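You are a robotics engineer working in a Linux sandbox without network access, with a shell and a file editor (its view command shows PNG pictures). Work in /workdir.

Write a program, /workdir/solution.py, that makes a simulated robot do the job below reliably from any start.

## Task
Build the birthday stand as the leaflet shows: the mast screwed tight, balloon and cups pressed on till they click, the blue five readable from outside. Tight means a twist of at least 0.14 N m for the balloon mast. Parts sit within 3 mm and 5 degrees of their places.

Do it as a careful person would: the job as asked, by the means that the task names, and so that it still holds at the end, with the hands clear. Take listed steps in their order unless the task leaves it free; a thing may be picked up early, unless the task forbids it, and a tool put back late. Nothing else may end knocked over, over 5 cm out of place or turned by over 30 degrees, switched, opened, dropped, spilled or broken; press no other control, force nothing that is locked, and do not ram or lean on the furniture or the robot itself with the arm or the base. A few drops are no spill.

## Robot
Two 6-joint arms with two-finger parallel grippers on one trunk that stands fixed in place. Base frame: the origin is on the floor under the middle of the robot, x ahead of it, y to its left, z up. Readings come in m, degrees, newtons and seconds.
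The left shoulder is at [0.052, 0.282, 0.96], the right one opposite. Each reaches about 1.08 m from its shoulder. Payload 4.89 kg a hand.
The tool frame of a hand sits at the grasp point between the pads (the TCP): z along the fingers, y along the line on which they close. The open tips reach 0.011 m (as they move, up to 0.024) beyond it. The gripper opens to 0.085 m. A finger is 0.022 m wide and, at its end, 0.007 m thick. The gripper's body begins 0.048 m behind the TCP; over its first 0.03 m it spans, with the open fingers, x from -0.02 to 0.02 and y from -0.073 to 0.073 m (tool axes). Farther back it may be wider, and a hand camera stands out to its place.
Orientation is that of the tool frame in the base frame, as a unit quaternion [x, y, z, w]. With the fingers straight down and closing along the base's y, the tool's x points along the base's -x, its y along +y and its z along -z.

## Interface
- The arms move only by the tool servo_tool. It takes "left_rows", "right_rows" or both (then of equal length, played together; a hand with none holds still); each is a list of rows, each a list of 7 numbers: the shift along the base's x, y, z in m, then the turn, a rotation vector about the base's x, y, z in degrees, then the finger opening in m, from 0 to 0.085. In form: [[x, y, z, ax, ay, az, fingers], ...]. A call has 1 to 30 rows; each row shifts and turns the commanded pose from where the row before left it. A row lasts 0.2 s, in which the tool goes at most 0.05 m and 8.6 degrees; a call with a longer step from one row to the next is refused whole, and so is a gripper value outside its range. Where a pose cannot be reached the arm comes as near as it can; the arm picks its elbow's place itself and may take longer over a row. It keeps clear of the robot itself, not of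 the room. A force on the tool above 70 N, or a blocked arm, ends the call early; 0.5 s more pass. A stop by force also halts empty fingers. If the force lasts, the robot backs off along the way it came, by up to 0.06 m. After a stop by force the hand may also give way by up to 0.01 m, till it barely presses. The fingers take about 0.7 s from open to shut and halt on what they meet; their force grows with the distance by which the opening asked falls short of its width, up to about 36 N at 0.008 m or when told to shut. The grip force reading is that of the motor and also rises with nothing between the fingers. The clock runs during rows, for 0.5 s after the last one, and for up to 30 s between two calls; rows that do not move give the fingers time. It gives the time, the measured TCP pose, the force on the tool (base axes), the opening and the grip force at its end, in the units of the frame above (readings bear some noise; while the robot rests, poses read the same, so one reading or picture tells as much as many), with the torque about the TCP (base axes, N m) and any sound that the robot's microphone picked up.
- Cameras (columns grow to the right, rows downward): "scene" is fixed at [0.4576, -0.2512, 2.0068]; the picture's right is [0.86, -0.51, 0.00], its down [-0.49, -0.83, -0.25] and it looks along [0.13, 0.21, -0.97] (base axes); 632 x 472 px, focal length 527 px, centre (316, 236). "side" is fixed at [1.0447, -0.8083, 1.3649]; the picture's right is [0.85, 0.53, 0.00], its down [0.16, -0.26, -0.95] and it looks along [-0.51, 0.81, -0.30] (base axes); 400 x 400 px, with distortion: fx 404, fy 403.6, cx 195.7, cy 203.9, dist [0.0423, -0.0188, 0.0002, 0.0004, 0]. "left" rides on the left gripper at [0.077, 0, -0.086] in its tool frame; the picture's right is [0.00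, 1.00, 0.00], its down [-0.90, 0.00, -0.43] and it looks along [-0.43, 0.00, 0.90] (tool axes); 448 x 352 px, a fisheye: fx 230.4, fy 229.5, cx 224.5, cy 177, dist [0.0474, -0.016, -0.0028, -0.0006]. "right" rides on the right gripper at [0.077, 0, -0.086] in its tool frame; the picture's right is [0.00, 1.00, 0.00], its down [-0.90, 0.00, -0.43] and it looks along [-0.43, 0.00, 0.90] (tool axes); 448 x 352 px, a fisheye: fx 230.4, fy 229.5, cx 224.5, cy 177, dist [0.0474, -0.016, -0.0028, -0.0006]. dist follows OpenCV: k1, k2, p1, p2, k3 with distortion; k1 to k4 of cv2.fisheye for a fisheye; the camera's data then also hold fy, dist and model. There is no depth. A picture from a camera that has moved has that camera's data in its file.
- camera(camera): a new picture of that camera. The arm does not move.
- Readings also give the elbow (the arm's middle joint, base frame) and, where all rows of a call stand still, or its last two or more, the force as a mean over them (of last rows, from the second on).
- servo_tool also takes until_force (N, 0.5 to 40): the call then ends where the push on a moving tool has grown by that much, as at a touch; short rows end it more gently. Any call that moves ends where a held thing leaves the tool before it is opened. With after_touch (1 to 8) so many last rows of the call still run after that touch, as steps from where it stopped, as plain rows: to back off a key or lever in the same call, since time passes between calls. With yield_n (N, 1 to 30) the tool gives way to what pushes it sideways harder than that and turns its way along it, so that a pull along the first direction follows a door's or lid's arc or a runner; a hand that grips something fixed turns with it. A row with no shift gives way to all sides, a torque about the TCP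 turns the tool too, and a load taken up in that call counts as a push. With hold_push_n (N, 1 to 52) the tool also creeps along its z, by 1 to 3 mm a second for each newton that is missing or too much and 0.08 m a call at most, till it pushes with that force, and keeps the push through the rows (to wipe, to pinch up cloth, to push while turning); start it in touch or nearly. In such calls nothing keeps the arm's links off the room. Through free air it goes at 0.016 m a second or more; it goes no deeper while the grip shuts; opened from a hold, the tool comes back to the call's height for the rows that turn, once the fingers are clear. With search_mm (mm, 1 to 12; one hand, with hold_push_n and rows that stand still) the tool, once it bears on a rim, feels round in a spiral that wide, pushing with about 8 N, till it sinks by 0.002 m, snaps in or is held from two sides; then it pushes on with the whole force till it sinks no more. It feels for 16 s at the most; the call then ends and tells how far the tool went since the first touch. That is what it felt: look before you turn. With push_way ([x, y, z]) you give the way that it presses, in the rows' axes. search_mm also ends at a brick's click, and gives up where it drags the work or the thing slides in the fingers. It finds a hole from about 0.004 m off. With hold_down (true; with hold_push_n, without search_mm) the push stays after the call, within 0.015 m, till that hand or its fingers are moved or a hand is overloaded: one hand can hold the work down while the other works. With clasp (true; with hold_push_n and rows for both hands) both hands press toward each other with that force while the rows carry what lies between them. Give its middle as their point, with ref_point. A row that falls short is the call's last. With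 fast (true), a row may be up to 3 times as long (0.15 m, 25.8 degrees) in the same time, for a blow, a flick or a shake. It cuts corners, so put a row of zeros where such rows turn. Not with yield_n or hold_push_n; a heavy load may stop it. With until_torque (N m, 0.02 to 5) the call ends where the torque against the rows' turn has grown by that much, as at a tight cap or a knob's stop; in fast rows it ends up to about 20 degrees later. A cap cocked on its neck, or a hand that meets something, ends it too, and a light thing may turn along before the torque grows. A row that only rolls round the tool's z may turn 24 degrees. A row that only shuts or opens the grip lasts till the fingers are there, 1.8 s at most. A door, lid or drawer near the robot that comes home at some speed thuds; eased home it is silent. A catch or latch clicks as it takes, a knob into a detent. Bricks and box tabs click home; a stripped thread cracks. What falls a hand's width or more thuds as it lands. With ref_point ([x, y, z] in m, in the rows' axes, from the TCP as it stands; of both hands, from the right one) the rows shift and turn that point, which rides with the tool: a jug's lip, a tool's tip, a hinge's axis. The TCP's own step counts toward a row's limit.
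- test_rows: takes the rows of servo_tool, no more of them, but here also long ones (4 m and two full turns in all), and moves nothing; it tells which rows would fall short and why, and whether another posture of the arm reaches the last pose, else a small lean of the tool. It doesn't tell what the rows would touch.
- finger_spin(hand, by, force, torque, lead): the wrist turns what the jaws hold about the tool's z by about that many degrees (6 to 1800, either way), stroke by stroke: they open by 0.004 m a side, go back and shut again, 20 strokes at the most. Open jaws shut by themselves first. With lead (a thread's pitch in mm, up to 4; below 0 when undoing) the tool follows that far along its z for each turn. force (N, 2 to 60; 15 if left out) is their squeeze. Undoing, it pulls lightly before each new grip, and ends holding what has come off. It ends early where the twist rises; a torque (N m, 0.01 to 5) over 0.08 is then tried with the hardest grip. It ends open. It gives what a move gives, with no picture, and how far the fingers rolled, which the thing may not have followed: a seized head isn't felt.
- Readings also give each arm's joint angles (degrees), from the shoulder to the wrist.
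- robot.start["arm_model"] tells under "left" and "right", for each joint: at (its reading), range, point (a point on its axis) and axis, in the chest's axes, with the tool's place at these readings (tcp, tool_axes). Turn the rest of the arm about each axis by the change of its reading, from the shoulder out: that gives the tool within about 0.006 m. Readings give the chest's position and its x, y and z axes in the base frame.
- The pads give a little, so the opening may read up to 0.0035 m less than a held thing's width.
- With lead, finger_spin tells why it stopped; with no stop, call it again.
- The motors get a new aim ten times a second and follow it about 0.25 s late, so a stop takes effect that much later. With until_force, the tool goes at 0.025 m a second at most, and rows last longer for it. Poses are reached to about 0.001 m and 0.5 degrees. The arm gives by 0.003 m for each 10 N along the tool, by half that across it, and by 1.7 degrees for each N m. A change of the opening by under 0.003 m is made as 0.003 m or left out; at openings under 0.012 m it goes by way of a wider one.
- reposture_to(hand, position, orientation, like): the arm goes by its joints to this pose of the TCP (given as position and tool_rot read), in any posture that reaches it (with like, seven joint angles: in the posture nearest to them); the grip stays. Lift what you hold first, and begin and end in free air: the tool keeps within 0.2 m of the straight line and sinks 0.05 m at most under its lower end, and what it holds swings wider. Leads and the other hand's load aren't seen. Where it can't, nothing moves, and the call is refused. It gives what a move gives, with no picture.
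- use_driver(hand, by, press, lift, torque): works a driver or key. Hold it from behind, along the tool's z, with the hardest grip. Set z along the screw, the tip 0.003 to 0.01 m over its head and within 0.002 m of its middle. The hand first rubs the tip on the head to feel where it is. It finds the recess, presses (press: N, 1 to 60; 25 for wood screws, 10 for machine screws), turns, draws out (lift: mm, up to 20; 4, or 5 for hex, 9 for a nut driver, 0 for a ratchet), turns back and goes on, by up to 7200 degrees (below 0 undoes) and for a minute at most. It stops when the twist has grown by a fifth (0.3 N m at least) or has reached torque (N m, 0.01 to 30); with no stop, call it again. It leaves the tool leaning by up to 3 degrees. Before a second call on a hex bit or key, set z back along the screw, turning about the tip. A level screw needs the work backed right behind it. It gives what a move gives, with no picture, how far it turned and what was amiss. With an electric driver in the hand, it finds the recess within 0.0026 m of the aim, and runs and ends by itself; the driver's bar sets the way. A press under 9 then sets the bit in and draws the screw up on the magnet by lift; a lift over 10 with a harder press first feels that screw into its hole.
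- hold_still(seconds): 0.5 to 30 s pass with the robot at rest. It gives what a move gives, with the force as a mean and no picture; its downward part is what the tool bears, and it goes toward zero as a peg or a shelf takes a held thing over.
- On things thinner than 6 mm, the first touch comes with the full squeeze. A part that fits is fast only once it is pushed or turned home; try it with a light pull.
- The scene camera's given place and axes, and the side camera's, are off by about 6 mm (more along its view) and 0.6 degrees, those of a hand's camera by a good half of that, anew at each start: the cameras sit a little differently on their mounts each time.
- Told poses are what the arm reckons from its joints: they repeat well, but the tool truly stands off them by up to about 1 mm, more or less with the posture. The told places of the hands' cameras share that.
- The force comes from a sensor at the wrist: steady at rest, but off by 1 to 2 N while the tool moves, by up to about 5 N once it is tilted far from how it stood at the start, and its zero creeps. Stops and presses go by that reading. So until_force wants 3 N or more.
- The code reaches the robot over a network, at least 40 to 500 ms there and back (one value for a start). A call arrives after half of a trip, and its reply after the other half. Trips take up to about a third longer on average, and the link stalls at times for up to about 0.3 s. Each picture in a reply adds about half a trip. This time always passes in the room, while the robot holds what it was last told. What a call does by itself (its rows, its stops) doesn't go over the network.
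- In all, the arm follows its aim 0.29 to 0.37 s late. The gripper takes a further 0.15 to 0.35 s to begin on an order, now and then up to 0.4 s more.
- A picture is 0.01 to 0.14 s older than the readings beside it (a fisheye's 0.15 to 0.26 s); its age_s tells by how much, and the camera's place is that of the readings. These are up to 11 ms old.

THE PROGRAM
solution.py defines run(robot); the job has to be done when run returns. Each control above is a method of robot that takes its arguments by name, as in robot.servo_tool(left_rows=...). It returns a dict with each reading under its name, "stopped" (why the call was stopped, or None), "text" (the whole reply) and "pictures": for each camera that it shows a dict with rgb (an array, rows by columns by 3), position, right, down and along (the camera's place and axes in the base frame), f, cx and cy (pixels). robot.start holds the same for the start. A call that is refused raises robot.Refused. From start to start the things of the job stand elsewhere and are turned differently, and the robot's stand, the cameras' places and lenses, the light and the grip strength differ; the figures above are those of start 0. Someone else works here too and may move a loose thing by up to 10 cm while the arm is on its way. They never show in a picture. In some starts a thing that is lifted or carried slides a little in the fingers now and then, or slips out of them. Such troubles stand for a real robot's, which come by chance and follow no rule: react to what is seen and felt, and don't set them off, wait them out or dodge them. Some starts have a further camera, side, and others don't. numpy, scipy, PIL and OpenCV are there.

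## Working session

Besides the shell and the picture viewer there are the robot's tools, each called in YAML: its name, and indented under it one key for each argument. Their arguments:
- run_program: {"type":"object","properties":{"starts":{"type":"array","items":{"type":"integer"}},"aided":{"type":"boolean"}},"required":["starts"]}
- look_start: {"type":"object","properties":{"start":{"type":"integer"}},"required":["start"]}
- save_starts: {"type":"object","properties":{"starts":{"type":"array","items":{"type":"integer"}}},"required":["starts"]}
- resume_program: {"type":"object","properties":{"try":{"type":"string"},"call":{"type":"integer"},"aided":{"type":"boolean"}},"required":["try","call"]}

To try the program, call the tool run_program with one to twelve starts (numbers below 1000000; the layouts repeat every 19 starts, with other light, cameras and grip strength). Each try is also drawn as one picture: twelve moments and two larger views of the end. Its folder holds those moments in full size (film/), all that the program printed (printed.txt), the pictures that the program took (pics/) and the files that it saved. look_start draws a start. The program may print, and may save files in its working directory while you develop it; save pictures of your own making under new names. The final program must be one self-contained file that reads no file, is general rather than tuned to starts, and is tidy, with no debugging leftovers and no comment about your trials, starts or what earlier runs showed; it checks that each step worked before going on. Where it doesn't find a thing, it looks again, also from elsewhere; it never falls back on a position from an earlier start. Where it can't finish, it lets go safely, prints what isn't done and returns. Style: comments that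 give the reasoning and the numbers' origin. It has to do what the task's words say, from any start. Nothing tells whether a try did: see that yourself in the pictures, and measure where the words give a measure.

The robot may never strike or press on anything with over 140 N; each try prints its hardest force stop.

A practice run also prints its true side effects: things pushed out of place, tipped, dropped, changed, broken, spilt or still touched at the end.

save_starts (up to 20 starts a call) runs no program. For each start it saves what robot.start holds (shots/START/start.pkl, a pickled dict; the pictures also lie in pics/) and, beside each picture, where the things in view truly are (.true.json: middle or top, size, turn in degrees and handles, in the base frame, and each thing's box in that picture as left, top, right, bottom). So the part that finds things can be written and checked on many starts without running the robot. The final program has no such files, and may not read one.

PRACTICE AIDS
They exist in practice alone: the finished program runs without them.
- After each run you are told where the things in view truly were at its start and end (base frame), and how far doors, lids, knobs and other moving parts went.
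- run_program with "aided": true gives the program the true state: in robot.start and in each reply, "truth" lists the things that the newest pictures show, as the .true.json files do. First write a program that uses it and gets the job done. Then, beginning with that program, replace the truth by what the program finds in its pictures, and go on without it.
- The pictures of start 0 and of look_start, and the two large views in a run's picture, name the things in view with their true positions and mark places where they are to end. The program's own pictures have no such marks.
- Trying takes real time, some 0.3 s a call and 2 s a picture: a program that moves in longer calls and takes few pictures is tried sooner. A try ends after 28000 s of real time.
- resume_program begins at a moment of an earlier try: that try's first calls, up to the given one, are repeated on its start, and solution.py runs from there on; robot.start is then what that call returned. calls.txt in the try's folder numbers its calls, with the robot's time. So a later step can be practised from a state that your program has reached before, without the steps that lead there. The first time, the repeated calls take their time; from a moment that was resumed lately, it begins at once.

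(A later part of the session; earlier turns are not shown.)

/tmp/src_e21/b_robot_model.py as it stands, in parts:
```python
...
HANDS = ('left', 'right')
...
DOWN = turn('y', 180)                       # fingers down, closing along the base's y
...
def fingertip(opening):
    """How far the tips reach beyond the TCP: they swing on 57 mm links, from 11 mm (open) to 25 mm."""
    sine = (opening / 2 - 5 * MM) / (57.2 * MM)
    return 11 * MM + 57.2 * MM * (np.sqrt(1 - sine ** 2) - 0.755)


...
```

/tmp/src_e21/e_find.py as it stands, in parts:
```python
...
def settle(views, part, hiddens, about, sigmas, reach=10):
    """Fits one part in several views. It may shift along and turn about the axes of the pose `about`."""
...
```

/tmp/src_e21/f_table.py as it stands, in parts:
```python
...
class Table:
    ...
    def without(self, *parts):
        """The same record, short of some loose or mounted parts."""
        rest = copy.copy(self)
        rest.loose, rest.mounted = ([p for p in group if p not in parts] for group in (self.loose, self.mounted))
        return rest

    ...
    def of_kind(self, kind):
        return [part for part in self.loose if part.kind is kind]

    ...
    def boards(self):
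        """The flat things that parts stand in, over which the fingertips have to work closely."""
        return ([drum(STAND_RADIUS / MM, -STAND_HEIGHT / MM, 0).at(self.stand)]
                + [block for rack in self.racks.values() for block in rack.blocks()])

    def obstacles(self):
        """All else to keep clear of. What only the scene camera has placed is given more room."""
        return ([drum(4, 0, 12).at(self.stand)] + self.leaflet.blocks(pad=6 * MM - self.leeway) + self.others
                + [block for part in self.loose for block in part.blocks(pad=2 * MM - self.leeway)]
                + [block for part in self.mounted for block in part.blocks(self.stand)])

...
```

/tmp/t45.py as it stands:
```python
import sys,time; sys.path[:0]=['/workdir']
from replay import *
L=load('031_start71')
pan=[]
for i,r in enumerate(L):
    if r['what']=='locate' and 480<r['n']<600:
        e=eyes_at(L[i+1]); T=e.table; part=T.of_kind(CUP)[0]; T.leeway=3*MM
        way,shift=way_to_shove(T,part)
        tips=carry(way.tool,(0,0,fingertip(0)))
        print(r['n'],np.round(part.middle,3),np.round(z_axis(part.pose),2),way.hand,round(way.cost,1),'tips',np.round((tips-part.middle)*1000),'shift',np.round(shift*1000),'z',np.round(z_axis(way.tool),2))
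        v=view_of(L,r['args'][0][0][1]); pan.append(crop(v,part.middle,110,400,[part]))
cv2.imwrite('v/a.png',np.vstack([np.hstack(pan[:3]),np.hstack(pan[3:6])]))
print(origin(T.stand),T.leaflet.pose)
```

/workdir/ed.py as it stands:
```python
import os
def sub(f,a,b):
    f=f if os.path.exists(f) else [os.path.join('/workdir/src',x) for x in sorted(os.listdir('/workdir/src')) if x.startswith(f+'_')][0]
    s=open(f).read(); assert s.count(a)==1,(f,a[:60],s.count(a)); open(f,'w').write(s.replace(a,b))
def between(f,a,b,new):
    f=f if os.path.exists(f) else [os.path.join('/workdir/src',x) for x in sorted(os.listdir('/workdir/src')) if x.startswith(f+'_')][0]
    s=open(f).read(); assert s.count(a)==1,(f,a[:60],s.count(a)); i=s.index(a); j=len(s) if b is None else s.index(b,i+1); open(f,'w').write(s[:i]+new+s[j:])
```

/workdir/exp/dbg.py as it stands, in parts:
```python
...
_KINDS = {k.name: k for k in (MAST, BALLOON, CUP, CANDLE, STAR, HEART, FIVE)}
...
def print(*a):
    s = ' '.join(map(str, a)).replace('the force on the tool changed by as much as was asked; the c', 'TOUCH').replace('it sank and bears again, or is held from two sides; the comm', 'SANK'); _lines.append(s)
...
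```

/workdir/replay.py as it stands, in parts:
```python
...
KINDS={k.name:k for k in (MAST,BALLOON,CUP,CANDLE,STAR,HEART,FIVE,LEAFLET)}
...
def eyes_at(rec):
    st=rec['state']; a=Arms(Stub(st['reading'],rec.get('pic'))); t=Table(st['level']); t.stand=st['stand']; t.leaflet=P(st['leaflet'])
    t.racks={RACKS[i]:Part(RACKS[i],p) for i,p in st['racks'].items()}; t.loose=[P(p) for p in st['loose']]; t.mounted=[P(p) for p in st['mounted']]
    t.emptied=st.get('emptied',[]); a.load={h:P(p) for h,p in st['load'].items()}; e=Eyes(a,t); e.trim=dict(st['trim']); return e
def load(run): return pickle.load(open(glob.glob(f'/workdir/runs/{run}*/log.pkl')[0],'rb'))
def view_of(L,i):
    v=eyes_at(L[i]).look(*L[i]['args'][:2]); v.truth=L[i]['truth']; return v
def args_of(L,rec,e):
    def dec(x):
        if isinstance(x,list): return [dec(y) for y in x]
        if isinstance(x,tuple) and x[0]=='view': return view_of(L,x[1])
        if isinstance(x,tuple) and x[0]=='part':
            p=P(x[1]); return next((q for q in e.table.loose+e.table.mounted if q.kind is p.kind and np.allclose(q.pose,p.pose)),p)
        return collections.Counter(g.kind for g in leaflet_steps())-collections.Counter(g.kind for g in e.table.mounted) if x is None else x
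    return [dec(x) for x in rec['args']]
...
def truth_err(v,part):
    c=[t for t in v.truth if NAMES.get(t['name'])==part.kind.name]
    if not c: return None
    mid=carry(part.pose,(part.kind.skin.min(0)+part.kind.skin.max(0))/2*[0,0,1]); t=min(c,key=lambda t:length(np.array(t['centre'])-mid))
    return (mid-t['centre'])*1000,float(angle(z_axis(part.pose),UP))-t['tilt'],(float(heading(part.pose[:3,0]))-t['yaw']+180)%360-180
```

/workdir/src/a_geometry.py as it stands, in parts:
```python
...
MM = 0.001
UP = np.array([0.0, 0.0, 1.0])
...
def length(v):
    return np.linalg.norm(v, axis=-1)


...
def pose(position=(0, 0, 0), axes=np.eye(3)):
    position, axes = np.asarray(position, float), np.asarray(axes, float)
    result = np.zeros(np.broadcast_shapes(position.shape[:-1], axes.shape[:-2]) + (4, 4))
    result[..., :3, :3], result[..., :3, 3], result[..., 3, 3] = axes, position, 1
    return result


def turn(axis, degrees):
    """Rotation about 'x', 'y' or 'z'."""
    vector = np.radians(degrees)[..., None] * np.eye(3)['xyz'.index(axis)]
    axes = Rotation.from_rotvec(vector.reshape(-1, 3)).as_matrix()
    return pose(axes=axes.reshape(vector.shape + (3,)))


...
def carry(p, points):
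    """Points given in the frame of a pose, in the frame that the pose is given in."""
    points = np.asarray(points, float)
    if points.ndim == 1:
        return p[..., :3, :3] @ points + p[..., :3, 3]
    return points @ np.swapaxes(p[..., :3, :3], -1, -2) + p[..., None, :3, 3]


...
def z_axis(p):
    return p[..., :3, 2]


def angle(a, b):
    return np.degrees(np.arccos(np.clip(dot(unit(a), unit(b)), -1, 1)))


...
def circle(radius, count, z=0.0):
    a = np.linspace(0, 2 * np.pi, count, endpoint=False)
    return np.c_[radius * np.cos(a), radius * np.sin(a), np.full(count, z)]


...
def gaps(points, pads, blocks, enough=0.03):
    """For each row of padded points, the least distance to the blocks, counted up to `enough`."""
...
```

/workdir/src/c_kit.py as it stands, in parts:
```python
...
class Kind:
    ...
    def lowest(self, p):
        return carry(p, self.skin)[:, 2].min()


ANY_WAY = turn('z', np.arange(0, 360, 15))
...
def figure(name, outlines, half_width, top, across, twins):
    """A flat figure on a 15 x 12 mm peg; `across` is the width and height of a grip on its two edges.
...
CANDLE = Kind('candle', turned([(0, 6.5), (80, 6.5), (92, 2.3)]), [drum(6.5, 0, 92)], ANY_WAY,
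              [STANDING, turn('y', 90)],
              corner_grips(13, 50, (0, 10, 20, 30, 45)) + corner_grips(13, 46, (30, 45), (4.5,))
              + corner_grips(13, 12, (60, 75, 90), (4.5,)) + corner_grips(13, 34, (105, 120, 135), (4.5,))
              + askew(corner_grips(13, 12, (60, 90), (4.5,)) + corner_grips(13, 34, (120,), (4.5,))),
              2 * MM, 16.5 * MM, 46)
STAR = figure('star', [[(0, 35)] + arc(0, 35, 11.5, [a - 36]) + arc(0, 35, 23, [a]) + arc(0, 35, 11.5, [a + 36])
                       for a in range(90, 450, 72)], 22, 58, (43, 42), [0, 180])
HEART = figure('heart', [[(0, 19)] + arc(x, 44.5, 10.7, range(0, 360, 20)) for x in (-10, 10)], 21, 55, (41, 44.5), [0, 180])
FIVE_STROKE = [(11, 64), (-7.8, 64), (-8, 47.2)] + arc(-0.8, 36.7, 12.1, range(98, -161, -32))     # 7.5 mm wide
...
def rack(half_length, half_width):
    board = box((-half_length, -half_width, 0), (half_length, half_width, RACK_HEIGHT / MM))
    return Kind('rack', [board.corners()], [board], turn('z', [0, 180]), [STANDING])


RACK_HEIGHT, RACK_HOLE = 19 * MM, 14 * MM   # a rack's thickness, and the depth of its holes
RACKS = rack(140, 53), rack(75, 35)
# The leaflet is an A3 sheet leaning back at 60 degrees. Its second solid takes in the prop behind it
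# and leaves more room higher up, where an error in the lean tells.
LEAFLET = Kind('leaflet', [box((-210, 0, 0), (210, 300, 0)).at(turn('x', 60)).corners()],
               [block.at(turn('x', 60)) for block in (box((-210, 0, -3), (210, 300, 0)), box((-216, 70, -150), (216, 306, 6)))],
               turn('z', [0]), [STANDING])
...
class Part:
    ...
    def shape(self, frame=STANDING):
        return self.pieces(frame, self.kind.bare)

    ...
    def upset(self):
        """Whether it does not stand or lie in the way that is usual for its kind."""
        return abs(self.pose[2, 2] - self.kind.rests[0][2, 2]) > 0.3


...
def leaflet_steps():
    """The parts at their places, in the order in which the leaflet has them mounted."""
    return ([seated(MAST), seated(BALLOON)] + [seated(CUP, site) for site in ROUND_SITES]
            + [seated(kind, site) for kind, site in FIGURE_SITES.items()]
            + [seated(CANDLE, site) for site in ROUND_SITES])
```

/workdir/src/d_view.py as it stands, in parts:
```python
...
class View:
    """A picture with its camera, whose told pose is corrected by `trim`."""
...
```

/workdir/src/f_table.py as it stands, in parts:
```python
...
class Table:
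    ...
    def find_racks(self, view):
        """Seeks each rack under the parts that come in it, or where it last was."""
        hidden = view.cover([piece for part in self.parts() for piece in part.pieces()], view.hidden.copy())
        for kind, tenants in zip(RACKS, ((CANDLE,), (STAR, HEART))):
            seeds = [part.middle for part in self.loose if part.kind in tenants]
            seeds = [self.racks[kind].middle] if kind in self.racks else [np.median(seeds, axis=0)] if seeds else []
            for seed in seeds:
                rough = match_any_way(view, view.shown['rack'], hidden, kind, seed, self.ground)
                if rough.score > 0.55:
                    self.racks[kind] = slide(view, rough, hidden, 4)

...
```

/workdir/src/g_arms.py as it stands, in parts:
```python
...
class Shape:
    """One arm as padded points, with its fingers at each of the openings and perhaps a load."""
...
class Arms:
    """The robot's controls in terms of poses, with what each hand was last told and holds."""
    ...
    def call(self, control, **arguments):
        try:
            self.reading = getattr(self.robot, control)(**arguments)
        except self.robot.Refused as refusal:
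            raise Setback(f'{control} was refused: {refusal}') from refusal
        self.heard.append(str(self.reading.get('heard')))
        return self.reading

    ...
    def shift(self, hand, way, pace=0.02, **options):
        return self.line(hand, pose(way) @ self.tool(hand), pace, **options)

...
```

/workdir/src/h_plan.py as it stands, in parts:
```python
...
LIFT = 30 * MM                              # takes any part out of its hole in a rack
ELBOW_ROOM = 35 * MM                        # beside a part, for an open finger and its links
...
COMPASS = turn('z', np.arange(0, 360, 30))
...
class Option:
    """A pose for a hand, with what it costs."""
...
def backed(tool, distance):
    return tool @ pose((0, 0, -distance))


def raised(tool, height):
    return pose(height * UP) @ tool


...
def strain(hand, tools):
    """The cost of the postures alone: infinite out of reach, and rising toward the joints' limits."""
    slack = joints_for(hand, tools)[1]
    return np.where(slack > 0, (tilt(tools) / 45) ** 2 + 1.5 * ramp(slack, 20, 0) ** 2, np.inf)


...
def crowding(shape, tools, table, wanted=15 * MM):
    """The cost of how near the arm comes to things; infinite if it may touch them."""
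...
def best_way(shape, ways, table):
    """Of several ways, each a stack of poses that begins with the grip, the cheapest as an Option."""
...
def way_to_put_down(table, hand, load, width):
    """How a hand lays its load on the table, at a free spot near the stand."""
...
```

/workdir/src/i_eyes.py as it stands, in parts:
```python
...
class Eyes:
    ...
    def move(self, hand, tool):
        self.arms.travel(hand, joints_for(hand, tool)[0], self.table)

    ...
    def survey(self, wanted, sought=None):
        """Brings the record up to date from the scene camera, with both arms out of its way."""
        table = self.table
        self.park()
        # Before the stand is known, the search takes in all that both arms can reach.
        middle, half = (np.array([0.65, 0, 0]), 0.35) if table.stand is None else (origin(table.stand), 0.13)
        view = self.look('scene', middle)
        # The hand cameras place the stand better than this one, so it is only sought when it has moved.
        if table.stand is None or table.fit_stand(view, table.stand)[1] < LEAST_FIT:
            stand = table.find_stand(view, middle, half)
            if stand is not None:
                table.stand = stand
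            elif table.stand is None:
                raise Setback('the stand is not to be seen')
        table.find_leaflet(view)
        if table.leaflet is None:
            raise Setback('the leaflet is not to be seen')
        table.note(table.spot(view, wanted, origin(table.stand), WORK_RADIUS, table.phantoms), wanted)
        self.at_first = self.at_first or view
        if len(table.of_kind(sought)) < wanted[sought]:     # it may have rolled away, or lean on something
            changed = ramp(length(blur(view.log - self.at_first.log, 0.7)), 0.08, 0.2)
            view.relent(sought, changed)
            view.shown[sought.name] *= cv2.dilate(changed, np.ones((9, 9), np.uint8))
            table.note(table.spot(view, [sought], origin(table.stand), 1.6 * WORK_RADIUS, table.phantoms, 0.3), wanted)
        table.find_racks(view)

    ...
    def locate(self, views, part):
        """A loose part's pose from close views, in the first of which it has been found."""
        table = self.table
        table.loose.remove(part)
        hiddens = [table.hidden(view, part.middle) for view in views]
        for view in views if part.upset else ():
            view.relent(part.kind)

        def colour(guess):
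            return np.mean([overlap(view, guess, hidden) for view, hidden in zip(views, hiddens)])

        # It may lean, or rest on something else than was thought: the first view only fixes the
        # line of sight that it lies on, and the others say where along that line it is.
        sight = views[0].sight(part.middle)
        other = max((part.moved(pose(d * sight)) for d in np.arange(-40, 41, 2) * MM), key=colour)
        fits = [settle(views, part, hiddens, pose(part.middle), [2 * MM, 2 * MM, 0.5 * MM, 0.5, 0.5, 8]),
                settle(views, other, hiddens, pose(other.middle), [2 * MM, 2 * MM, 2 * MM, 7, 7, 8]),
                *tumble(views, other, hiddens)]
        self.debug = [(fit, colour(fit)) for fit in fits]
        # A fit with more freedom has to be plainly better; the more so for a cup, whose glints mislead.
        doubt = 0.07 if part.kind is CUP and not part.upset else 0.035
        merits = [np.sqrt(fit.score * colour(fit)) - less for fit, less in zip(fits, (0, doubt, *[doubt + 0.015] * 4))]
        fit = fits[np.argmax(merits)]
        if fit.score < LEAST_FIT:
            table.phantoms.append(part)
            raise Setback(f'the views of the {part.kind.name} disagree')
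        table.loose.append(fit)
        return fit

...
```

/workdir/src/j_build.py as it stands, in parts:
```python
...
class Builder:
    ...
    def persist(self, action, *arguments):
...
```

```bash
cd /workdir && python3 - <<'E'
from ed import *
between('h',"        room = gaps(shape + runs[:, None, None] * ahead","    attitudes = (ANY_WAY",'''        ends = part.middle + runs[:, None] * ahead
        room = gaps(shape + runs[:, None, None] * ahead + 3 * MM * UP, 0, solids, ELBOW_ROOM)
        around = gaps((ends[:, None] + circle(ELBOW_ROOM, 12))[:, :, None], 0, solids, 15 * MM).clip(0).mean(1)
        inland = np.minimum(table.inland(ends), 0.02)
        gains = 100 * (np.minimum(runs, ELBOW_ROOM) + room + 8 * around + 2 * inland - runs / 10)
        free = np.flatnonzero(np.cumprod(room > min(room[0], 0) - 2 * MM) * (runs > 10 * MM))
        if len(free):
            moves.append((gains[free].max(), runs[free][gains[free].argmax()], ahead))
''')
E
time python3 /tmp/t45.py | head -6; sed -n '/^def way_to_shove/,/^def way_to_put_down/p' src/h_plan.py; cat /tmp/t32.py
```

```text
def way_to_shove(table, part):
    """How shut fingertips push a part into the open: an Option for where they come down, and their shift."""
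    rest, skin, shape = table.without(part), carry(part.pose, part.kind.skin), np.concatenate(part.shape())
    solids, runs, moves = rest.boards() + rest.obstacles(), np.arange(0, 81, 5) * MM, []
    for ahead in circle(1, 24):
        ends = part.middle + runs[:, None] * ahead
        room = gaps(shape + runs[:, None, None] * ahead + 3 * MM * UP, 0, solids, ELBOW_ROOM)
        around = gaps((ends[:, None] + circle(ELBOW_ROOM, 12))[:, :, None], 0, solids, 15 * MM).clip(0).mean(1)
        inland = np.minimum(table.inland(ends), 0.02)
        gains = 100 * (np.minimum(runs, ELBOW_ROOM) + room + 8 * around + 2 * inland - runs / 10)
        free = np.flatnonzero(np.cumprod(room > min(room[0], 0) - 2 * MM) * (runs > 10 * MM))
        if len(free):
            moves.append((gains[free].max(), runs[free][gains[free].argmax()], ahead))
    attitudes = (ANY_WAY[:, None, None] @ turn('y', [10, 20, 30, 40])[:, None] @ COMPASS).reshape(-1, 4, 4) @ DOWN
    best, best_shift = Option(np.inf, HANDS[0]), None
    for (gain, run, ahead), aside in itertools.product(sorted(moves, key=lambda move: -move[0]), (0, -12 * MM, 12 * MM)):
        offsets = (skin - part.middle - aside * np.cross(UP, ahead)) * [1, 1, 0]
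        behind = -(offsets @ ahead)[length(np.cross(offsets, ahead)) < 12 * MM].min(initial=0)
        tips = part.middle + aside * np.cross(UP, ahead) - (behind + 13 * MM) * ahead
        tips[2], gain = skin[:, 2].min() + 8 * MM, gain - 100 * abs(aside)
        tools, shift = backed(pose(tips) @ attitudes, fingertip(0)), (run + 8 * MM) * ahead
        if -gain < best.cost and gaps(tips[None], 7 * MM, solids) > 0:
            for fingers in (Shape(hand, [0]) for hand in HANDS):
                able = tools[strain(fingers.hand, pose(shift) @ tools) < np.inf]
                way = best_way(fingers, np.stack([able, raised(able, LIFT)], 1), table)
                stages = pose(np.linspace(0.25, 1, 4)[:, None] * shift)
                if way.cost - gain < best.cost and crowding(fingers, stages @ way.tool, rest).max() < np.inf:
                    best, best_shift = Option(way.cost - gain, way.hand, way.tool), shift
    return best, best_shift


def way_to_put_down(table, hand, load, width):
import sys,time; sys.path[:0]=['/workdir','/tmp']
from dropset import *
from t22 import why
ims=[]
for name,loose in pickle.load(open('/tmp/located.pkl','rb')):
    if name in sys.argv:
        d=case(name); K=KINDS[d['kind']]; t=d['true']; e=eyes_at(d['after']); T=e.table; T.loose=[P(p) for p in loose]
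        p=min(T.of_kind(K),key=lambda p:length(centre(p)-t['centre'])); print(name,K.name,p.middle,'z',z_axis(p.pose),'y',p.pose[:3,1],'r %.3f'%length((p.middle-origin(T.stand))[:2])); why(T,p,2)
        ims+=[crop(w,p.middle,100,240,[p]) for w in map(vw,d['close'][:2])]
mont(ims,6,1)Traceback (most recent call last):
  File "/tmp/t45.py", line 9, in <module>
    tips=carry(way.tool,(0,0,fingertip(0)))
  File "/workdir/src/a_geometry.py", line 85, in carry
    return p[..., :3, :3] @ points + p[..., :3, 3]
           ~^^^^^^^^^^^^^
TypeError: 'NoneType' object is not subscriptable

real	0m24.637s
user	0m24.177s
sys	0m0.219s
```

```bash
cd /workdir && python3 - <<'E'
from ed import *
between('h',"def way_to_shove(table, part):","def way_to_put_down(",'''def shove_gains(table, part, ahead, runs):
    """How much better off a part is after each of ever longer runs; minus infinity from where it is blocked."""
    solids, ends = table.boards() + table.obstacles(), part.middle + runs[:, None] * ahead
    room = gaps(np.concatenate(part.shape()) + runs[:, None, None] * ahead + 3 * MM * UP, 0, solids, ELBOW_ROOM)
    around = gaps((ends[:, None] + circle(ELBOW_ROOM, 12))[:, :, None], 0, solids, 15 * MM).clip(0).mean(1)
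    gains = np.minimum(runs, ELBOW_ROOM) - runs / 10 + room + 8 * around + 2 * np.minimum(table.inland(ends), 0.02)
    return np.where(np.cumprod(room > min(room[0], 0) - 2 * MM) * (runs > 10 * MM), 100 * gains, -np.inf)


def way_to_shove(table, part):
    """How shut fingertips push a part into the open: an Option for where they come down, and their shift."""
    rest, skin, runs = table.without(part), carry(part.pose, part.kind.skin), np.arange(0, 81, 5) * MM
    moves = sorted(((shove_gains(rest, part, ahead, runs), ahead) for ahead in circle(1, 24)), key=lambda move: -move[0].max())
    attitudes = (ANY_WAY[:, None, None] @ turn('y', [10, 20, 30, 40])[:, None] @ COMPASS).reshape(-1, 4, 4) @ DOWN
    best, best_shift = Option(np.inf, HANDS[0]), None
    for (gains, ahead), aside, hand in itertools.product(moves, (0, -12 * MM, 12 * MM), HANDS):
        spot, gains = part.middle + aside * np.cross(UP, ahead), gains - 100 * abs(aside)
        offsets = (skin - spot) * [1, 1, 0]
        behind = 13 * MM - (offsets @ ahead)[length(np.cross(offsets, ahead)) < 12 * MM].min(initial=0)
        tips = np.r_[(spot - behind * ahead)[:2], skin[:, 2].min() + 8 * MM]
        if -gains.max() >= best.cost or gaps(tips[None], 7 * MM, rest.boards() + rest.obstacles()) < 0:
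            continue
        fingers, tools = Shape(hand, [0]), backed(pose(tips) @ attitudes, fingertip(0))
        shifts = (runs + 8 * MM)[:, None] * ahead
        tools = tools[strain(hand, pose(shifts[gains.argmax()]) @ tools) < np.inf]
        way = best_way(fingers, np.stack([tools, raised(tools, LIFT)], 1), table)
        if way.cost < np.inf:
            clear = np.cumprod(crowding(fingers, pose(shifts) @ way.tool, rest) < np.inf)
            costs = np.where(clear, way.cost - gains, np.inf)
            if costs.min() < best.cost:
                best, best_shift = Option(costs.min(), hand, way.tool), shifts[costs.argmin()]
    return best, best_shift


''')
E
time python3 /tmp/t45.py | head -6
```

```text
485 [0.777 0.131 0.986] [0.79 0.61 0.11] right -7.6 tips [-21.  21.  -8.] shift [ 20. -20.   0.] z [ 0.33 -0.09 -0.94]
507 [0.8   0.113 0.984] [0.88 0.17 0.45] left -13.1 tips [-20.  20.  -7.] shift [ 62. -62.   0.] z [ 0.15 -0.09 -0.98]
529 [0.776 0.138 0.984] [0.88 0.14 0.45] left -10.7 tips [ 21. -21.  -7.] shift [-62.  62.   0.] z [ 0.09  0.33 -0.94]
550 [0.749 0.164 0.984] [0.68 0.57 0.47] left -11.3 tips [ 21. -21.  -7.] shift [-41.  41.   0.] z [-0.12  0.12 -0.98]
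572 [0.769 0.135 0.984] [ 0.88 -0.12  0.46] left -13.1 tips [ 22. -22.  -7.] shift [-62.  62.   0.] z [-0.12  0.12 -0.98]
594 [0.754 0.163 0.985] [-0.85 -0.02 -0.53] right -10.1 tips [ 20. -20.  -8.] shift [-41.  41.   0.] z [ 0.17  0.3  -0.94]
real	0m59.977s
user	0m59.629s
sys	0m0.191s
```

```bash
cd /workdir && python3 - <<'E'
from ed import *
sub('c',"HEART = figure(","STAR_SPINS = pose((0, 0, 35 * MM)) @ turn('y', np.arange(0, 360, 72)) @ pose((0, 0, -35 * MM))\nHEART = figure(")
sub('i',"""        fit = fits[np.argmax(merits)]
""","""        fit = fits[np.argmax(merits)]
        if part.kind is STAR and not part.sunk:     # only the peg tells its points apart, and that is not in the table
            fit = max((settle(views, Part(STAR, spun), hiddens, pose(fit.middle), [MM, MM, MM, 2, 2, 2], 4)
                       for spun in fit.pose @ STAR_SPINS),
                      key=lambda fit: fit.score - (STAR.lowest(fit.pose) < table.level - 5 * MM))
""")
E
cat > /tmp/t46.py <<'E'
import sys,time; sys.path[:0]=['/workdir']
from replay import *
from multiprocessing import Pool
import os
def one(run):
    cv2.setNumThreads(1); L=load(run); out=[]
    for r in L:
        if r['what']=='locate' and r['args'][1][1][0]==sys.argv[1] and not r['args'][1][1][3]:
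            e=eyes_at(r); a=args_of(L,r,e)
            try: p=e.locate(*a)
            except Setback as s: out.append((run,r['n'],str(s))); continue
            te=truth_err(a[0][1],p) or truth_err(a[0][0],p)
            out.append((run,r['n'],round(p.score,2),None if te is None else (np.round(te[0],1),round(te[1]),round(te[2])),round(angle(z_axis(p.pose),UP))))
    return out
runs=[r for r in sorted(os.listdir('runs')) if r[:3] in ('031','026','025')]
for x in sum(Pool(2).map(one,runs,1),[]): print(*x)
E
timeout 570 python3 /tmp/t46.py star
```

```text
025_start27 783 0.69 (array([0.5, 0.6, 0.4]), 0, -179) 0
031_start70 614 0.66 (array([-0.4,  0.6,  1.7]), -1, 1) 60
031_start70 638 0.73 (array([ 0.9, -0.2,  0.7]), 0, -180) 0
031_start71 715 the views of the star disagree
031_start71 735 the views of the star disagree
031_start71 753 0.64 (array([-0.5, -1. , -0.2]), 0, -1) 127
031_start71 774 0.58 (array([-0.9,  0. ,  0.2]), 1, 1) 124
031_start71 780 0.44 (array([-1.1, -5.4, -4.4]), -43, 85) 80
031_start72 590 0.72 (array([0.1, 1.1, 1.5]), 0, -180) 90
031_start72 595 0.67 (array([0.1, 1.3, 1.3]), 0, -180) 90
031_start72 616 0.78 (array([0.4, 0.5, 1.5]), 0, 179) 90
031_start72 621 0.75 (array([0.4, 0.4, 1.5]), -1, 179) 89
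031_start73 564 0.54 (array([1.2, 0. , 1.2]), 1, 2) 1
031_start73 569 0.54 (array([ 1.2, -0.1,  0.9]), 0, 1) 0
031_start73 590 0.61 (array([0.4, 0. , 1.5]), 0, 0) 144
031_start73 596 0.66 (array([ 0.4, -0. ,  1.7]), 0, -178) 144
031_start73 601 0.66 (array([ 0.4, -0. ,  1.7]), 0, -178) 144
031_start74 512 the views of the star disagree
031_start74 530 the views of the star disagree
031_start74 589 the views of the star disagree
031_start74 606 0.57 (array([ 0.1, -1.3,  0.3]), 0, 2) 144
031_start74 611 0.55 (array([ 0.3, -0.6,  1.3]), 0, 0) 144
031_start75 519 0.67 (array([ 1.1, -0.3, -0.5]), 0, 180) 90
031_start75 524 0.67 (array([ 1.1, -0.3, -0.5]), 0, 180) 90
```

```bash
cd /workdir && python3 - <<'E'
from ed import *
sub('i',"fit.score - (STAR.lowest(fit.pose) < table.level - 5 * MM))","fit.score - (np.concatenate(fit.shape())[:, 2].min() < table.level - 5 * MM))")
sub('c',"""        return abs(self.pose[2, 2] - self.kind.rests[0][2, 2]) > 0.3
""","""        out_of_rack = any(self.kind in tenants for tenants in RACK_TENANTS) and not self.sunk
        return out_of_rack or abs(self.pose[2, 2] - self.kind.rests[0][2, 2]) > 0.3
""")
sub('c',"RACKS = rack(140, 53), rack(75, 35)\n","RACKS = rack(140, 53), rack(75, 35)\nRACK_TENANTS = (CANDLE,), (STAR, HEART)\n")
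sub('f',"zip(RACKS, ((CANDLE,), (STAR, HEART)))","zip(RACKS, RACK_TENANTS)")
E
timeout 570 python3 /tmp/t46.py star | grep -E "start7[14]"; timeout 570 python3 /tmp/t46.py candle
```

```text
031_start71 715 the views of the star disagree
031_start71 735 the views of the star disagree
031_start71 753 0.64 (array([-0.5, -1. , -0.2]), 0, 0) 127
031_start71 774 0.57 (array([-0.9, -0. ,  0.3]), 1, -179) 124
031_start71 780 0.58 (array([-0.9,  0. ,  0.2]), 1, 1) 124
031_start74 512 0.61 (array([ 0.4, -1.6,  0.4]), 0, 2) 144
031_start74 530 the views of the star disagree
031_start74 589 the views of the star disagree
031_start74 606 0.71 (array([ 0.2, -0.8,  1.1]), 0, 0) 144
031_start74 611 0.64 (array([ 0.3, -0.6,  1.3]), 0, 180) 144
025_start25 2249 0.7 (array([ 3.1, -3.4, -3.1]), 0, 112) 60
025_start27 1365 0.68 (array([0.7, 0.8, 0.8]), 0, 31) 0
025_start29 1630 0.69 (array([-0.2,  0. ,  0.7]), 0, 42) 0
031_start72 1024 0.76 (array([0.6, 0.4, 0. ]), 0, -94) 90
031_start72 1049 the views of the candle disagree
031_start72 1062 0.64 (array([-0.2, -0.5,  2.9]), -2, 178) 88
031_start72 1083 0.56 (array([0.9, 0.9, 2.1]), -1, 2) 89
031_start72 1094 0.42 (array([-2. ,  3.9,  1.7]), 0, 89) 90
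031_start72 1106 0.5 (array([-0.7,  3.4,  1.7]), 0, -115) 90
031_start72 1117 0.48 (array([-0.4,  0.1,  4.9]), -2, 180) 88
031_start72 1210 0.82 (array([0.7, 0.8, 0.1]), 0, 59) 90
031_start72 1215 0.84 (array([0.5, 0.6, 0.3]), 0, -85) 90
031_start73 1040 0.75 (array([ 1.4, -0.1,  0.4]), 0, 91) 90
031_start73 1061 0.7 (array([ 0.8, -0.4,  1.6]), 0, -97) 90
031_start73 1086 0.41 (array([ -2.8,  -3.3, -10. ]), -20, -40) 90
031_start73 1096 0.89 (array([ 0.8, -0.2,  2. ]), 0, -153) 110
031_start73 1211 the views of the candle disagree
031_start73 1357 0.75 (array([-0.1, -0.5,  1.9]), 0, -1) 90
031_start74 1164 0.79 (array([-0.4, -0.2,  0.9]), 0, 84) 0
031_start74 1224 the views of the candle disagree
031_start74 1238 the views of the candle disagree
031_start74 1252 the views of the candle disagree
031_start74 1266 the views of the candle disagree
031_start74 1279 the views of the candle disagree
031_start74 1293 0.4 (array([ 39. , -58.6, -62.3]), 158, 6) 158
031_start74 1304 the views of the candle disagree
031_start74 1318 0.43 (array([ 37.3, -59.2, -57.5]), 22, -130) 22
031_start74 1323 the views of the candle disagree
031_start74 1341 the views of the candle disagree
031_start74 1355 the views of the candle disagree
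031_start75 1102 0.79 (array([-0.3,  0.5, -0.7]), 0, -87) 90
031_start75 1108 0.79 (array([ 0.1, -0.1, -0.9]), -1, -90) 89
```

```bash
cd /workdir && cat > /tmp/t47.py <<'E'
"""survey replay with the present code: t47.py RUN:call:kind ..."""
import sys,time; sys.path[:0]=['/workdir']
from replay import *
from multiprocessing import Pool
def one(spec):
    cv2.setNumThreads(1)
    run,n,kind=spec.split(':'); L=load(run); K=KINDS[kind]
    scenes=[i for i,r in enumerate(L) if r['what']=='look' and r['args'][0]=='scene']
    i=next(i for i,r in enumerate(L) if r['what']=='survey' and r['n']>=int(n)); j=next(j for j in scenes if j>i)
    e=eyes_at(L[j]); e.park=lambda *a:None; e.at_first=view_of(L,scenes[0])
    e.table.loose=[p for p in e.table.loose if p.kind is not K]
    wanted=collections.Counter(g.kind for g in leaflet_steps())-collections.Counter(g.kind for g in e.table.mounted)
    e.survey(wanted,K); v=view_of(L,j)
    out=f"{spec} wanted {wanted[K]} "+' | '.join(f"{p.score:.2f} tilt {angle(z_axis(p.pose),UP):.0f} err {np.round(truth_err(v,p)[0])} dt {truth_err(v,p)[1]:.0f}" for p in e.table.of_kind(K))
    c=next((r for r in L[j:] if r['what']=='confirm'),None)
    return out
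print(*Pool(2).map(one,sys.argv[1:],1),sep='\n')
E
python3 /tmp/t47.py 031_start70:850:candle 031_start70:1310:candle 031_start72:1005:candle 031_start72:1030:candle 031_start73:860:candle 031_start73:1130:candle 031_start74:1000:candle 031_start74:1204:candle 031_start74:495:star 031_start71:690:star; cat build.sh exp/slip.py
```

```text
031_start70:850:candle wanted 5 0.72 tilt 90 err [ 1. -0.  0.] dt -0 | 0.32 tilt 0 err [-2. 11.  1.] dt 0 | 0.76 tilt 0 err [-3. -1.  1.] dt 0 | 0.73 tilt 0 err [-2. -2.  1.] dt 0 | 0.73 tilt 0 err [-2. -1.  1.] dt 0
031_start70:1310:candle wanted 1 0.72 tilt 90 err [ 1. -0.  0.] dt -0
031_start72:1005:candle wanted 2 0.65 tilt 90 err [ 2. -1.  0.] dt 0 | 0.51 tilt 0 err [ 42. -16. -27.] dt 0
031_start72:1030:candle wanted 2 0.62 tilt 90 err [-1.  3.  1.] dt 0 | 0.51 tilt 0 err [ 42. -16. -27.] dt 0
031_start73:860:candle wanted 5 0.77 tilt 0 err [2. 1. 1.] dt 0 | 0.75 tilt 0 err [2. 1. 1.] dt 0 | 0.73 tilt 0 err [2. 0. 1.] dt 0 | 0.72 tilt 0 err [2. 0. 1.] dt 0 | 0.47 tilt 90 err [  2.   9. -11.] dt -20
031_start73:1130:candle wanted 1 0.70 tilt 90 err [ 1. -0.  2.] dt -0
031_start74:1000:candle wanted 4 0.68 tilt 0 err [ 1. -0.  0.] dt 0 | 0.68 tilt 0 err [ 0. -1.  0.] dt 0 | 0.60 tilt 0 err [ 0. -2.  0.] dt 0 | 0.53 tilt 0 err [-0.  1.  0.] dt 0
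031_start74:1204:candle wanted 1 0.43 tilt 0 err [ 37. -43. -28.] dt 0
031_start74:495:star wanted 1 0.46 tilt 0 err [10.  1.  6.] dt -144
031_start71:690:star wanted 1 0.53 tilt 0 err [ 4. -2.  7.] dt -127
#!/bin/bash
# usage: build.sh [extra files...]  -> solution.py
cd /workdir && cat src/[a-z]_*.py "$@" > solution.py

# ---- letting go in mid-move, to imitate a slip ----
def _slip_move(e, hand, tool, share):
    a = e.arms; real = a.play; total = length(origin(a.tool(hand) - tool)); kind = a.load[hand].kind
    def release(steps):
        a.play = real; a.order[hand] = a.width(hand) + 0.012
        real(hand, list(steps) + [np.zeros(6)] * 3); a.set_fingers(hand, 0.0); a.load[hand] = None
        print(f'DROPPED {kind.name} at {origin(a.tool(hand))} share {share:.2f}')
        raise Setback('dropped')
    if share <= 0: release([])
    def play(h, steps, **o):
        left = length(origin(a.tool(h)) + np.cumsum(np.array(steps)[:, :3], 0) - origin(tool))
        k = np.flatnonzero(left < max(1 - share, 0.02) * total + 0.002)
        if h != hand or not len(k): return real(h, steps, **o)
        k = max(k[0] - 2, 0)
        if k and not real(h, steps[:k], **o): return False
        release(steps[k:k + 4])
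    a.play = play
    try:
        _plain_move(e, hand, tool); release([])
    finally:
        a.play = real
_plain_move = Eyes.move
```

```bash
cd /workdir && python3 - <<'E'
from ed import *
sub('i',"        if len(table.of_kind(sought)) < wanted[sought]:     # it may have rolled away, or lean on something\n",
"        if sum(not part.upset for part in table.of_kind(sought)) < wanted[sought]:  # it may have rolled away, or lean\n")
E
python3 /tmp/t47.py 031_start72:1005:candle 031_start74:1204:candle 031_start74:495:star 031_start71:690:star 031_start71:470:cup 031_start74:660:heart
cat > mkresume.py <<'E'
"""mkresume.py RUN:call[:steps] ... -> exp/resume.py, which restores the record as at the first 'mount' at or after that call"""
import sys,pickle,base64,zlib,glob,cv2,numpy as np
S={}
for spec in sys.argv[1:]:
    run,n,*steps=spec.split(':'); L=pickle.load(open(glob.glob(f'runs/{run}*/log.pkl')[0],'rb'))
    r=next(r for r in L if r['what']=='mount' and r['n']>=int(n)); first=next(x for x in L if x['what']=='look')
    pic=dict(first['pic']); pic['rgb']=cv2.imencode('.png',pic['rgb'])[1].tobytes()
    S[run,r['n']]=dict(state=r['state'],pic=pic,goal=r['args'][0][1],steps=int(steps[0]) if steps else 1)
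    print(run,'call',r['n'],r['args'][0][1][0],'t',r['state']['reading']['t'])
open('exp/resume.py','w').write(f'''
import zlib as _z, base64 as _b64
_S = _pk.loads(_z.decompress(_b64.b64decode({base64.b64encode(zlib.compress(pickle.dumps(S)))!r})))
_KINDS['leaflet'] = LEAFLET
def _U(p): return None if p is None else Part(_KINDS[p[0]], p[1].copy(), *p[2:])
def _build(b):
    b.arms.rest('left'); t0 = b.arms.reading['t']
    key = min(_S, key=lambda k: abs(_S[k]['state']['reading']['t'] - t0) + 1e3 * length(np.array(_S[k]['state']['reading']['right_position']) - b.arms.reading['right_position']))
    s = _S[key]; st, t = s['state'], b.table; print('resumed', key, t0)
    t.level, t.stand, t.leaflet, t.emptied = st['level'], st['stand'], _U(st['leaflet']), st['emptied']
    t.racks = {{RACKS[i]: Part(RACKS[i], p) for i, p in st['racks'].items()}}; t.loose = [_U(p) for p in st['loose']]
    steps = b.undone; same = lambda g, p: g.kind.name == p[0] and np.allclose(g.pose, p[1])
    t.mounted = [g for g in steps if any(same(g, p) for p in st['mounted'])]
    b.arms.load = {{h: _U(p) for h, p in st['load'].items()}}; b.eyes.trim = dict(st['trim'])
    for h in HANDS:
        if b.arms.load[h]: b.arms.order[h] = 0.0
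    b.eyes.at_first = View(dict(s['pic'], rgb=cv2.imdecode(np.frombuffer(s['pic']['rgb'], np.uint8), 1)))
    b.undone = [g for g in steps if g not in t.mounted]
    k = next(i for i, g in enumerate(b.undone) if same(g, s['goal']))
    for g in b.undone[k:k + s['steps']]:
        b.persist(b.mount, g); b.undone.remove(g)
Builder.build = _build
_rest = Arms.rest
def _first_rest(a, hand, rows=2, **o):
    Arms.rest = _rest; a.call('hold_still', seconds=0.5)
Arms.rest = _first_rest
ATTEMPTS = 12
''')
E
for r in 70 71 72 73 74; do echo $r; python3 - <<E
import pickle,glob
L=pickle.load(open(glob.glob('runs/031_start$r*/log.pkl')[0],'rb'))
print([(r['n'],r['args'][0][1][0][:3]) for r in L if r['what']=='mount' and r['n']>440][:48])
E
done
```

```text
031_start72:1005:candle wanted 2 0.77 tilt 90 err [ 1. -0.  0.] dt 0 | 0.75 tilt 90 err [1. 1. 0.] dt 0
031_start74:1204:candle wanted 1 0.74 tilt 90 err [ -1.   2. -11.] dt -20
031_start74:495:star wanted 1 0.46 tilt 0 err [10.  1.  6.] dt -144
031_start71:690:star wanted 1 0.51 tilt 0 err [ 4. -3.  7.] dt -127
031_start71:470:cup wanted 1 0.54 tilt 0 err [-1.  4.  0.] dt -81
031_start74:660:heart wanted 1 0.44 tilt 0 err [  4. -14.  22.] dt -90
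70
[(487, 'cup'), (518, 'cup'), (569, 'sta'), (594, 'sta'), (625, 'sta'), (670, 'hea'), (695, 'hea'), (737, 'fiv'), (759, 'fiv'), (835, 'can'), (861, 'can'), (962, 'can'), (1062, 'can'), (1173, 'can'), (1258, 'can'), (1298, 'can'), (1301, 'can'), (1304, 'can'), (1307, 'can'), (1310, 'can'), (1313, 'can'), (1316, 'can'), (1319, 'can'), (1322, 'can')]
71
[(470, 'cup'), (493, 'cup'), (515, 'cup'), (536, 'cup'), (558, 'cup'), (580, 'cup'), (603, 'cup'), (626, 'cup'), (647, 'cup'), (669, 'sta'), (696, 'sta'), (715, 'sta'), (735, 'sta'), (760, 'sta'), (820, 'hea'), (844, 'hea'), (885, 'fiv'), (908, 'fiv'), (931, 'fiv'), (989, 'fiv'), (990, 'fiv'), (991, 'fiv'), (992, 'fiv'), (993, 'fiv'), (994, 'fiv')]
72
[(466, 'cup'), (500, 'cup'), (552, 'sta'), (580, 'sta'), (605, 'sta'), (666, 'hea'), (690, 'hea'), (744, 'fiv'), (777, 'fiv'), (839, 'can'), (864, 'can'), (906, 'can'), (946, 'can'), (987, 'can'), (1011, 'can'), (1032, 'can'), (1049, 'can'), (1070, 'can'), (1083, 'can'), (1094, 'can'), (1106, 'can'), (1117, 'can'), (1132, 'can'), (1139, 'can')]
73
[(460, 'cup'), (490, 'cup'), (546, 'sta'), (577, 'sta'), (643, 'hea'), (669, 'hea'), (731, 'fiv'), (761, 'fiv'), (842, 'can'), (866, 'can'), (909, 'can'), (949, 'can'), (1002, 'can'), (1027, 'can'), (1048, 'can'), (1061, 'can'), (1134, 'can'), (1199, 'can'), (1211, 'can'), (1273, 'can'), (1337, 'can'), (1340, 'can'), (1343, 'can'), (1346, 'can'), (1357, 'can')]
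74
[(473, 'sta'), (499, 'sta'), (512, 'sta'), (530, 'sta'), (541, 'sta'), (557, 'sta'), (589, 'sta'), (593, 'sta'), (635, 'hea'), (661, 'hea'), (683, 'hea'), (712, 'hea'), (740, 'hea'), (768, 'hea'), (796, 'hea'), (824, 'hea'), (852, 'hea'), (880, 'fiv'), (904, 'fiv'), (973, 'can'), (997, 'can'), (1047, 'can'), (1087, 'can'), (1126, 'can'), (1151, 'can'), (1187, 'can'), (1205, 'can'), (1224, 'can'), (1238, 'can'), (1252, 'can'), (1266, 'can'), (1279, 'can'), (1304, 'can'), (1323, 'can'), (1341, 'can')]
```

```bash
cd /workdir && sed -i "s/cv2.imencode('.png',pic\['rgb'\])/cv2.imencode('.jpg',pic['rgb'],[cv2.IMWRITE_JPEG_QUALITY,97])/" mkresume.py && python3 mkresume.py 031_start71:470 031_start71:989 031_start72:1011:2 031_start73:1134 031_start74:661 031_start74:1205 031_start74:499 031_start70:1298 && ./build.sh && timeout 500 python3 fake.py 1 | tail -3; ./build.sh exp/dbg.py exp/resume.py && ls -la solution.py && python3 -c "import solution"
```

```text
031_start71 call 470 cup t 1048.2
031_start71 call 989 five t 2456.5
031_start72 call 1011 candle t 2013.3
031_start73 call 1134 candle t 2595.1
031_start74 call 661 heart t 1482.2
031_start74 call 1205 candle t 2637.2
031_start74 call 499 star t 1103.5
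031_start70 call 1298 candle t 2838.1
The birthday stand is built.
-rw-r--r-- 1 agent agent 1605938 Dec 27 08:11 solution.py
```

resume_program:
  try: "031_start74"
  call: 661
  aided: true

```text
start 74: the program ran to its end; ended at 1755 s after 121 calls; force stops 0; side effects: none; picture: runs/032_start74/film.png
truly, at the start (base frame, m): birthday stand middle [0.635, -0.03, 0.989], turned -45.0 degrees; birthday candle middle [0.391, 0.056, 1.021], turned -45.0 degrees; birthday candle middle [0.431, 0.095, 1.021], turned -45.0 degrees; birthday candle middle [0.47, 0.135, 1.021], turned -45.0 degrees; birthday candle middle [0.51, 0.175, 1.021], turned -45.0 degrees; birthday candle middle [0.549, 0.214, 1.021], turned -45.0 degrees; wooden five middle [0.694, -0.179, 1.004], turned 10.0 degrees; wooden heart middle [0.739, -0.247, 1.003], turned -47.0 degrees; wooden star middle [0.775, -0.213, 1.004], turned -47.0 degrees; candle cup middle [0.51, -0.117, 0.985], turned -121.0 degrees; candle cup middle [0.452, -0.063, 0.985], turned -29.0 degrees; candle cup middle [0.329, 0.093, 0.985], turned 103.0 degrees; candle cup middle [0.463, 0.219, 0.985], turned -167.0 degrees; candle cup middle [0.719, 0.137, 0.985], turned 103.0 degrees; balloon mast middle [0.872, -0.084, 0.982], turned 23.0 degrees; wooden balloon middle [0.889, -0.181, 0.989], turned 133.0 degrees
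truly, at the end (base frame, m): birthday stand middle [0.635, -0.029, 0.989], turned -45.0 degrees; birthday candle middle [0.391, 0.056, 1.021], turned -45.0 degrees; birthday candle middle [0.431, 0.095, 1.021], turned -45.0 degrees; birthday candle middle [0.47, 0.135, 1.021], turned -45.0 degrees; birthday candle middle [0.51, 0.175, 1.021], turned -45.0 degrees; birthday candle middle [0.549, 0.214, 1.021], turned -45.0 degrees; wooden five middle [0.694, -0.179, 1.004], turned 10.0 degrees; wooden heart middle [0.65, 0.062, 1.009], turned 171.0 degrees; wooden star middle [0.727, -0.018, 1.019], turned -81.0 degrees; candle cup middle [0.717, -0.071, 0.998], turned 123.0 degrees; candle cup middle [0.621, -0.12, 0.998], turned -84.0 degrees; candle cup middle [0.7, 0.036, 0.997], turned 107.0 degrees; candle cup middle [0.593, 0.053, 0.998], turned -126.0 degrees; candle cup middle [0.544, -0.044, 0.998], turned -54.0 degrees; balloon mast middle [0.635, -0.029, 1.052], turned -77.0 degrees; wooden balloon middle [0.635, -0.029, 1.123], turned 99.0 degrees
2 retries; Not done: five, candle, candle, candle, candle, candle. ; real 141
```

resume_program:
  try: "031_start71"
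  call: 989
  aided: true

```text
start 71: the program ran to its end; ended at 2600 s after 44 calls; force stops 0; side effects: none; picture: runs/033_start71/film.png
truly, at the start (base frame, m): birthday stand middle [0.686, 0.035, 0.989], turned 139.0 degrees; birthday candle middle [0.391, 0.056, 1.021], turned -45.0 degrees; birthday candle middle [0.431, 0.095, 1.021], turned -45.0 degrees; birthday candle middle [0.47, 0.135, 1.021], turned -45.0 degrees; birthday candle middle [0.51, 0.175, 1.021], turned -45.0 degrees; birthday candle middle [0.549, 0.214, 1.021], turned -45.0 degrees; wooden five middle [0.752, -0.267, 1.004], turned 156.0 degrees; wooden heart middle [0.7, -0.211, 1.003], turned -41.0 degrees; wooden star middle [0.733, -0.173, 1.004], turned -41.0 degrees; candle cup middle [0.384, 0.142, 0.985], turned 149.0 degrees; candle cup middle [0.535, -0.091, 0.985], turned -143.0 degrees; candle cup middle [0.529, 0.273, 0.985], turned -81.0 degrees; candle cup middle [0.635, -0.152, 0.985], turned -55.0 degrees; candle cup middle [0.44, -0.068, 0.985], turned -47.0 degrees; balloon mast middle [0.842, -0.114, 0.982], turned 9.0 degrees; wooden balloon middle [0.97, -0.079, 0.989], turned -69.0 degrees
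truly, at the end (base frame, m): birthday stand middle [0.686, 0.036, 0.989], turned 139.0 degrees; birthday candle middle [0.391, 0.056, 1.021], turned -45.0 degrees; birthday candle middle [0.431, 0.095, 1.021], turned -45.0 degrees; birthday candle middle [0.47, 0.135, 1.021], turned -45.0 degrees; birthday candle middle [0.51, 0.175, 1.021], turned -45.0 degrees; birthday candle middle [0.549, 0.214, 1.021], turned -45.0 degrees; wooden five middle [0.747, 0.105, 1.015], turned 139.0 degrees; wooden heart middle [0.679, -0.056, 1.009], turned -5.0 degrees; wooden star middle [0.596, 0.015, 1.01], turned 103.0 degrees; candle cup middle [0.776, 0.057, 0.998], turned 113.0 degrees; candle cup middle [0.76, 0.151, 0.984], turned -136.0 degrees; candle cup middle [0.626, -0.034, 0.998], turned 117.0 degrees; candle cup middle [0.601, 0.071, 0.997], turned -41.0 degrees; candle cup middle [0.734, -0.043, 0.997], turned -57.0 degrees; balloon mast middle [0.686, 0.036, 1.052], turned 3.0 degrees; wooden balloon middle [0.686, 0.036, 1.123], turned 118.0 degrees
0 retries; Not done: cup, candle, candle, candle, candle, candle. ; real 128
```

resume_program:
  try: "031_start72"
  call: 1011
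  aided: true

```text
start 72: the program ran to its end; ended at 2896 s after 283 calls; force stops 0; side effects: none; picture: runs/034_start72/film.png
truly, at the start (base frame, m): birthday stand middle [0.601, -0.051, 0.989], turned -46.0 degrees; birthday candle middle [0.341, 0.014, 1.021], turned -46.0 degrees; birthday candle middle [0.381, 0.053, 1.021], turned -46.0 degrees; birthday candle middle [0.422, 0.092, 1.021], turned -46.0 degrees; birthday candle middle [0.462, 0.131, 1.021], turned -46.0 degrees; birthday candle middle [0.502, 0.17, 1.021], turned -46.0 degrees; wooden five middle [0.679, -0.182, 1.004], turned -139.0 degrees; wooden heart middle [0.692, -0.249, 1.003], turned -45.0 degrees; wooden star middle [0.727, -0.214, 1.004], turned -45.0 degrees; candle cup middle [0.487, -0.174, 0.985], turned -36.0 degrees; candle cup middle [0.397, 0.155, 0.985], turned -59.0 degrees; candle cup middle [0.334, 0.096, 0.985], turned 107.0 degrees; candle cup middle [0.717, 0.045, 0.985], turned 58.0 degrees; candle cup middle [0.618, 0.164, 0.985], turned 86.0 degrees; balloon mast middle [0.797, -0.038, 0.982], turned 19.0 degrees; wooden balloon middle [0.856, -0.294, 0.989], turned -141.0 degrees
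truly, at the end (base frame, m): birthday stand middle [0.602, -0.052, 0.989], turned -45.0 degrees; birthday candle middle [0.56, 0.031, 1.044], turned -140.0 degrees; birthday candle middle [0.667, 0.013, 1.044], turned 37.0 degrees; birthday candle middle [0.559, -0.026, 1.002], turned -157.0 degrees; birthday candle middle [0.683, -0.094, 1.044], turned 67.0 degrees; birthday candle middle [0.762, -0.097, 0.977], turned 106.0 degrees; wooden five middle [0.536, -0.116, 1.015], turned -45.0 degrees; wooden heart middle [0.617, 0.039, 1.009], turned -9.0 degrees; wooden star middle [0.693, -0.039, 1.01], turned -82.0 degrees; candle cup middle [0.561, 0.03, 0.997], turned 35.0 degrees; candle cup middle [0.587, -0.143, 0.998], turned -86.0 degrees; candle cup middle [0.667, 0.013, 0.998], turned 84.0 degrees; candle cup middle [0.683, -0.094, 0.998], turned -15.0 degrees; candle cup middle [0.511, -0.066, 0.998], turned -82.0 degrees; balloon mast middle [0.602, -0.052, 1.052], turned -155.0 degrees; wooden balloon middle [0.602, -0.052, 1.123], turned -80.0 degrees
12 retries; Not done: candle, candle. ; real 1527
```

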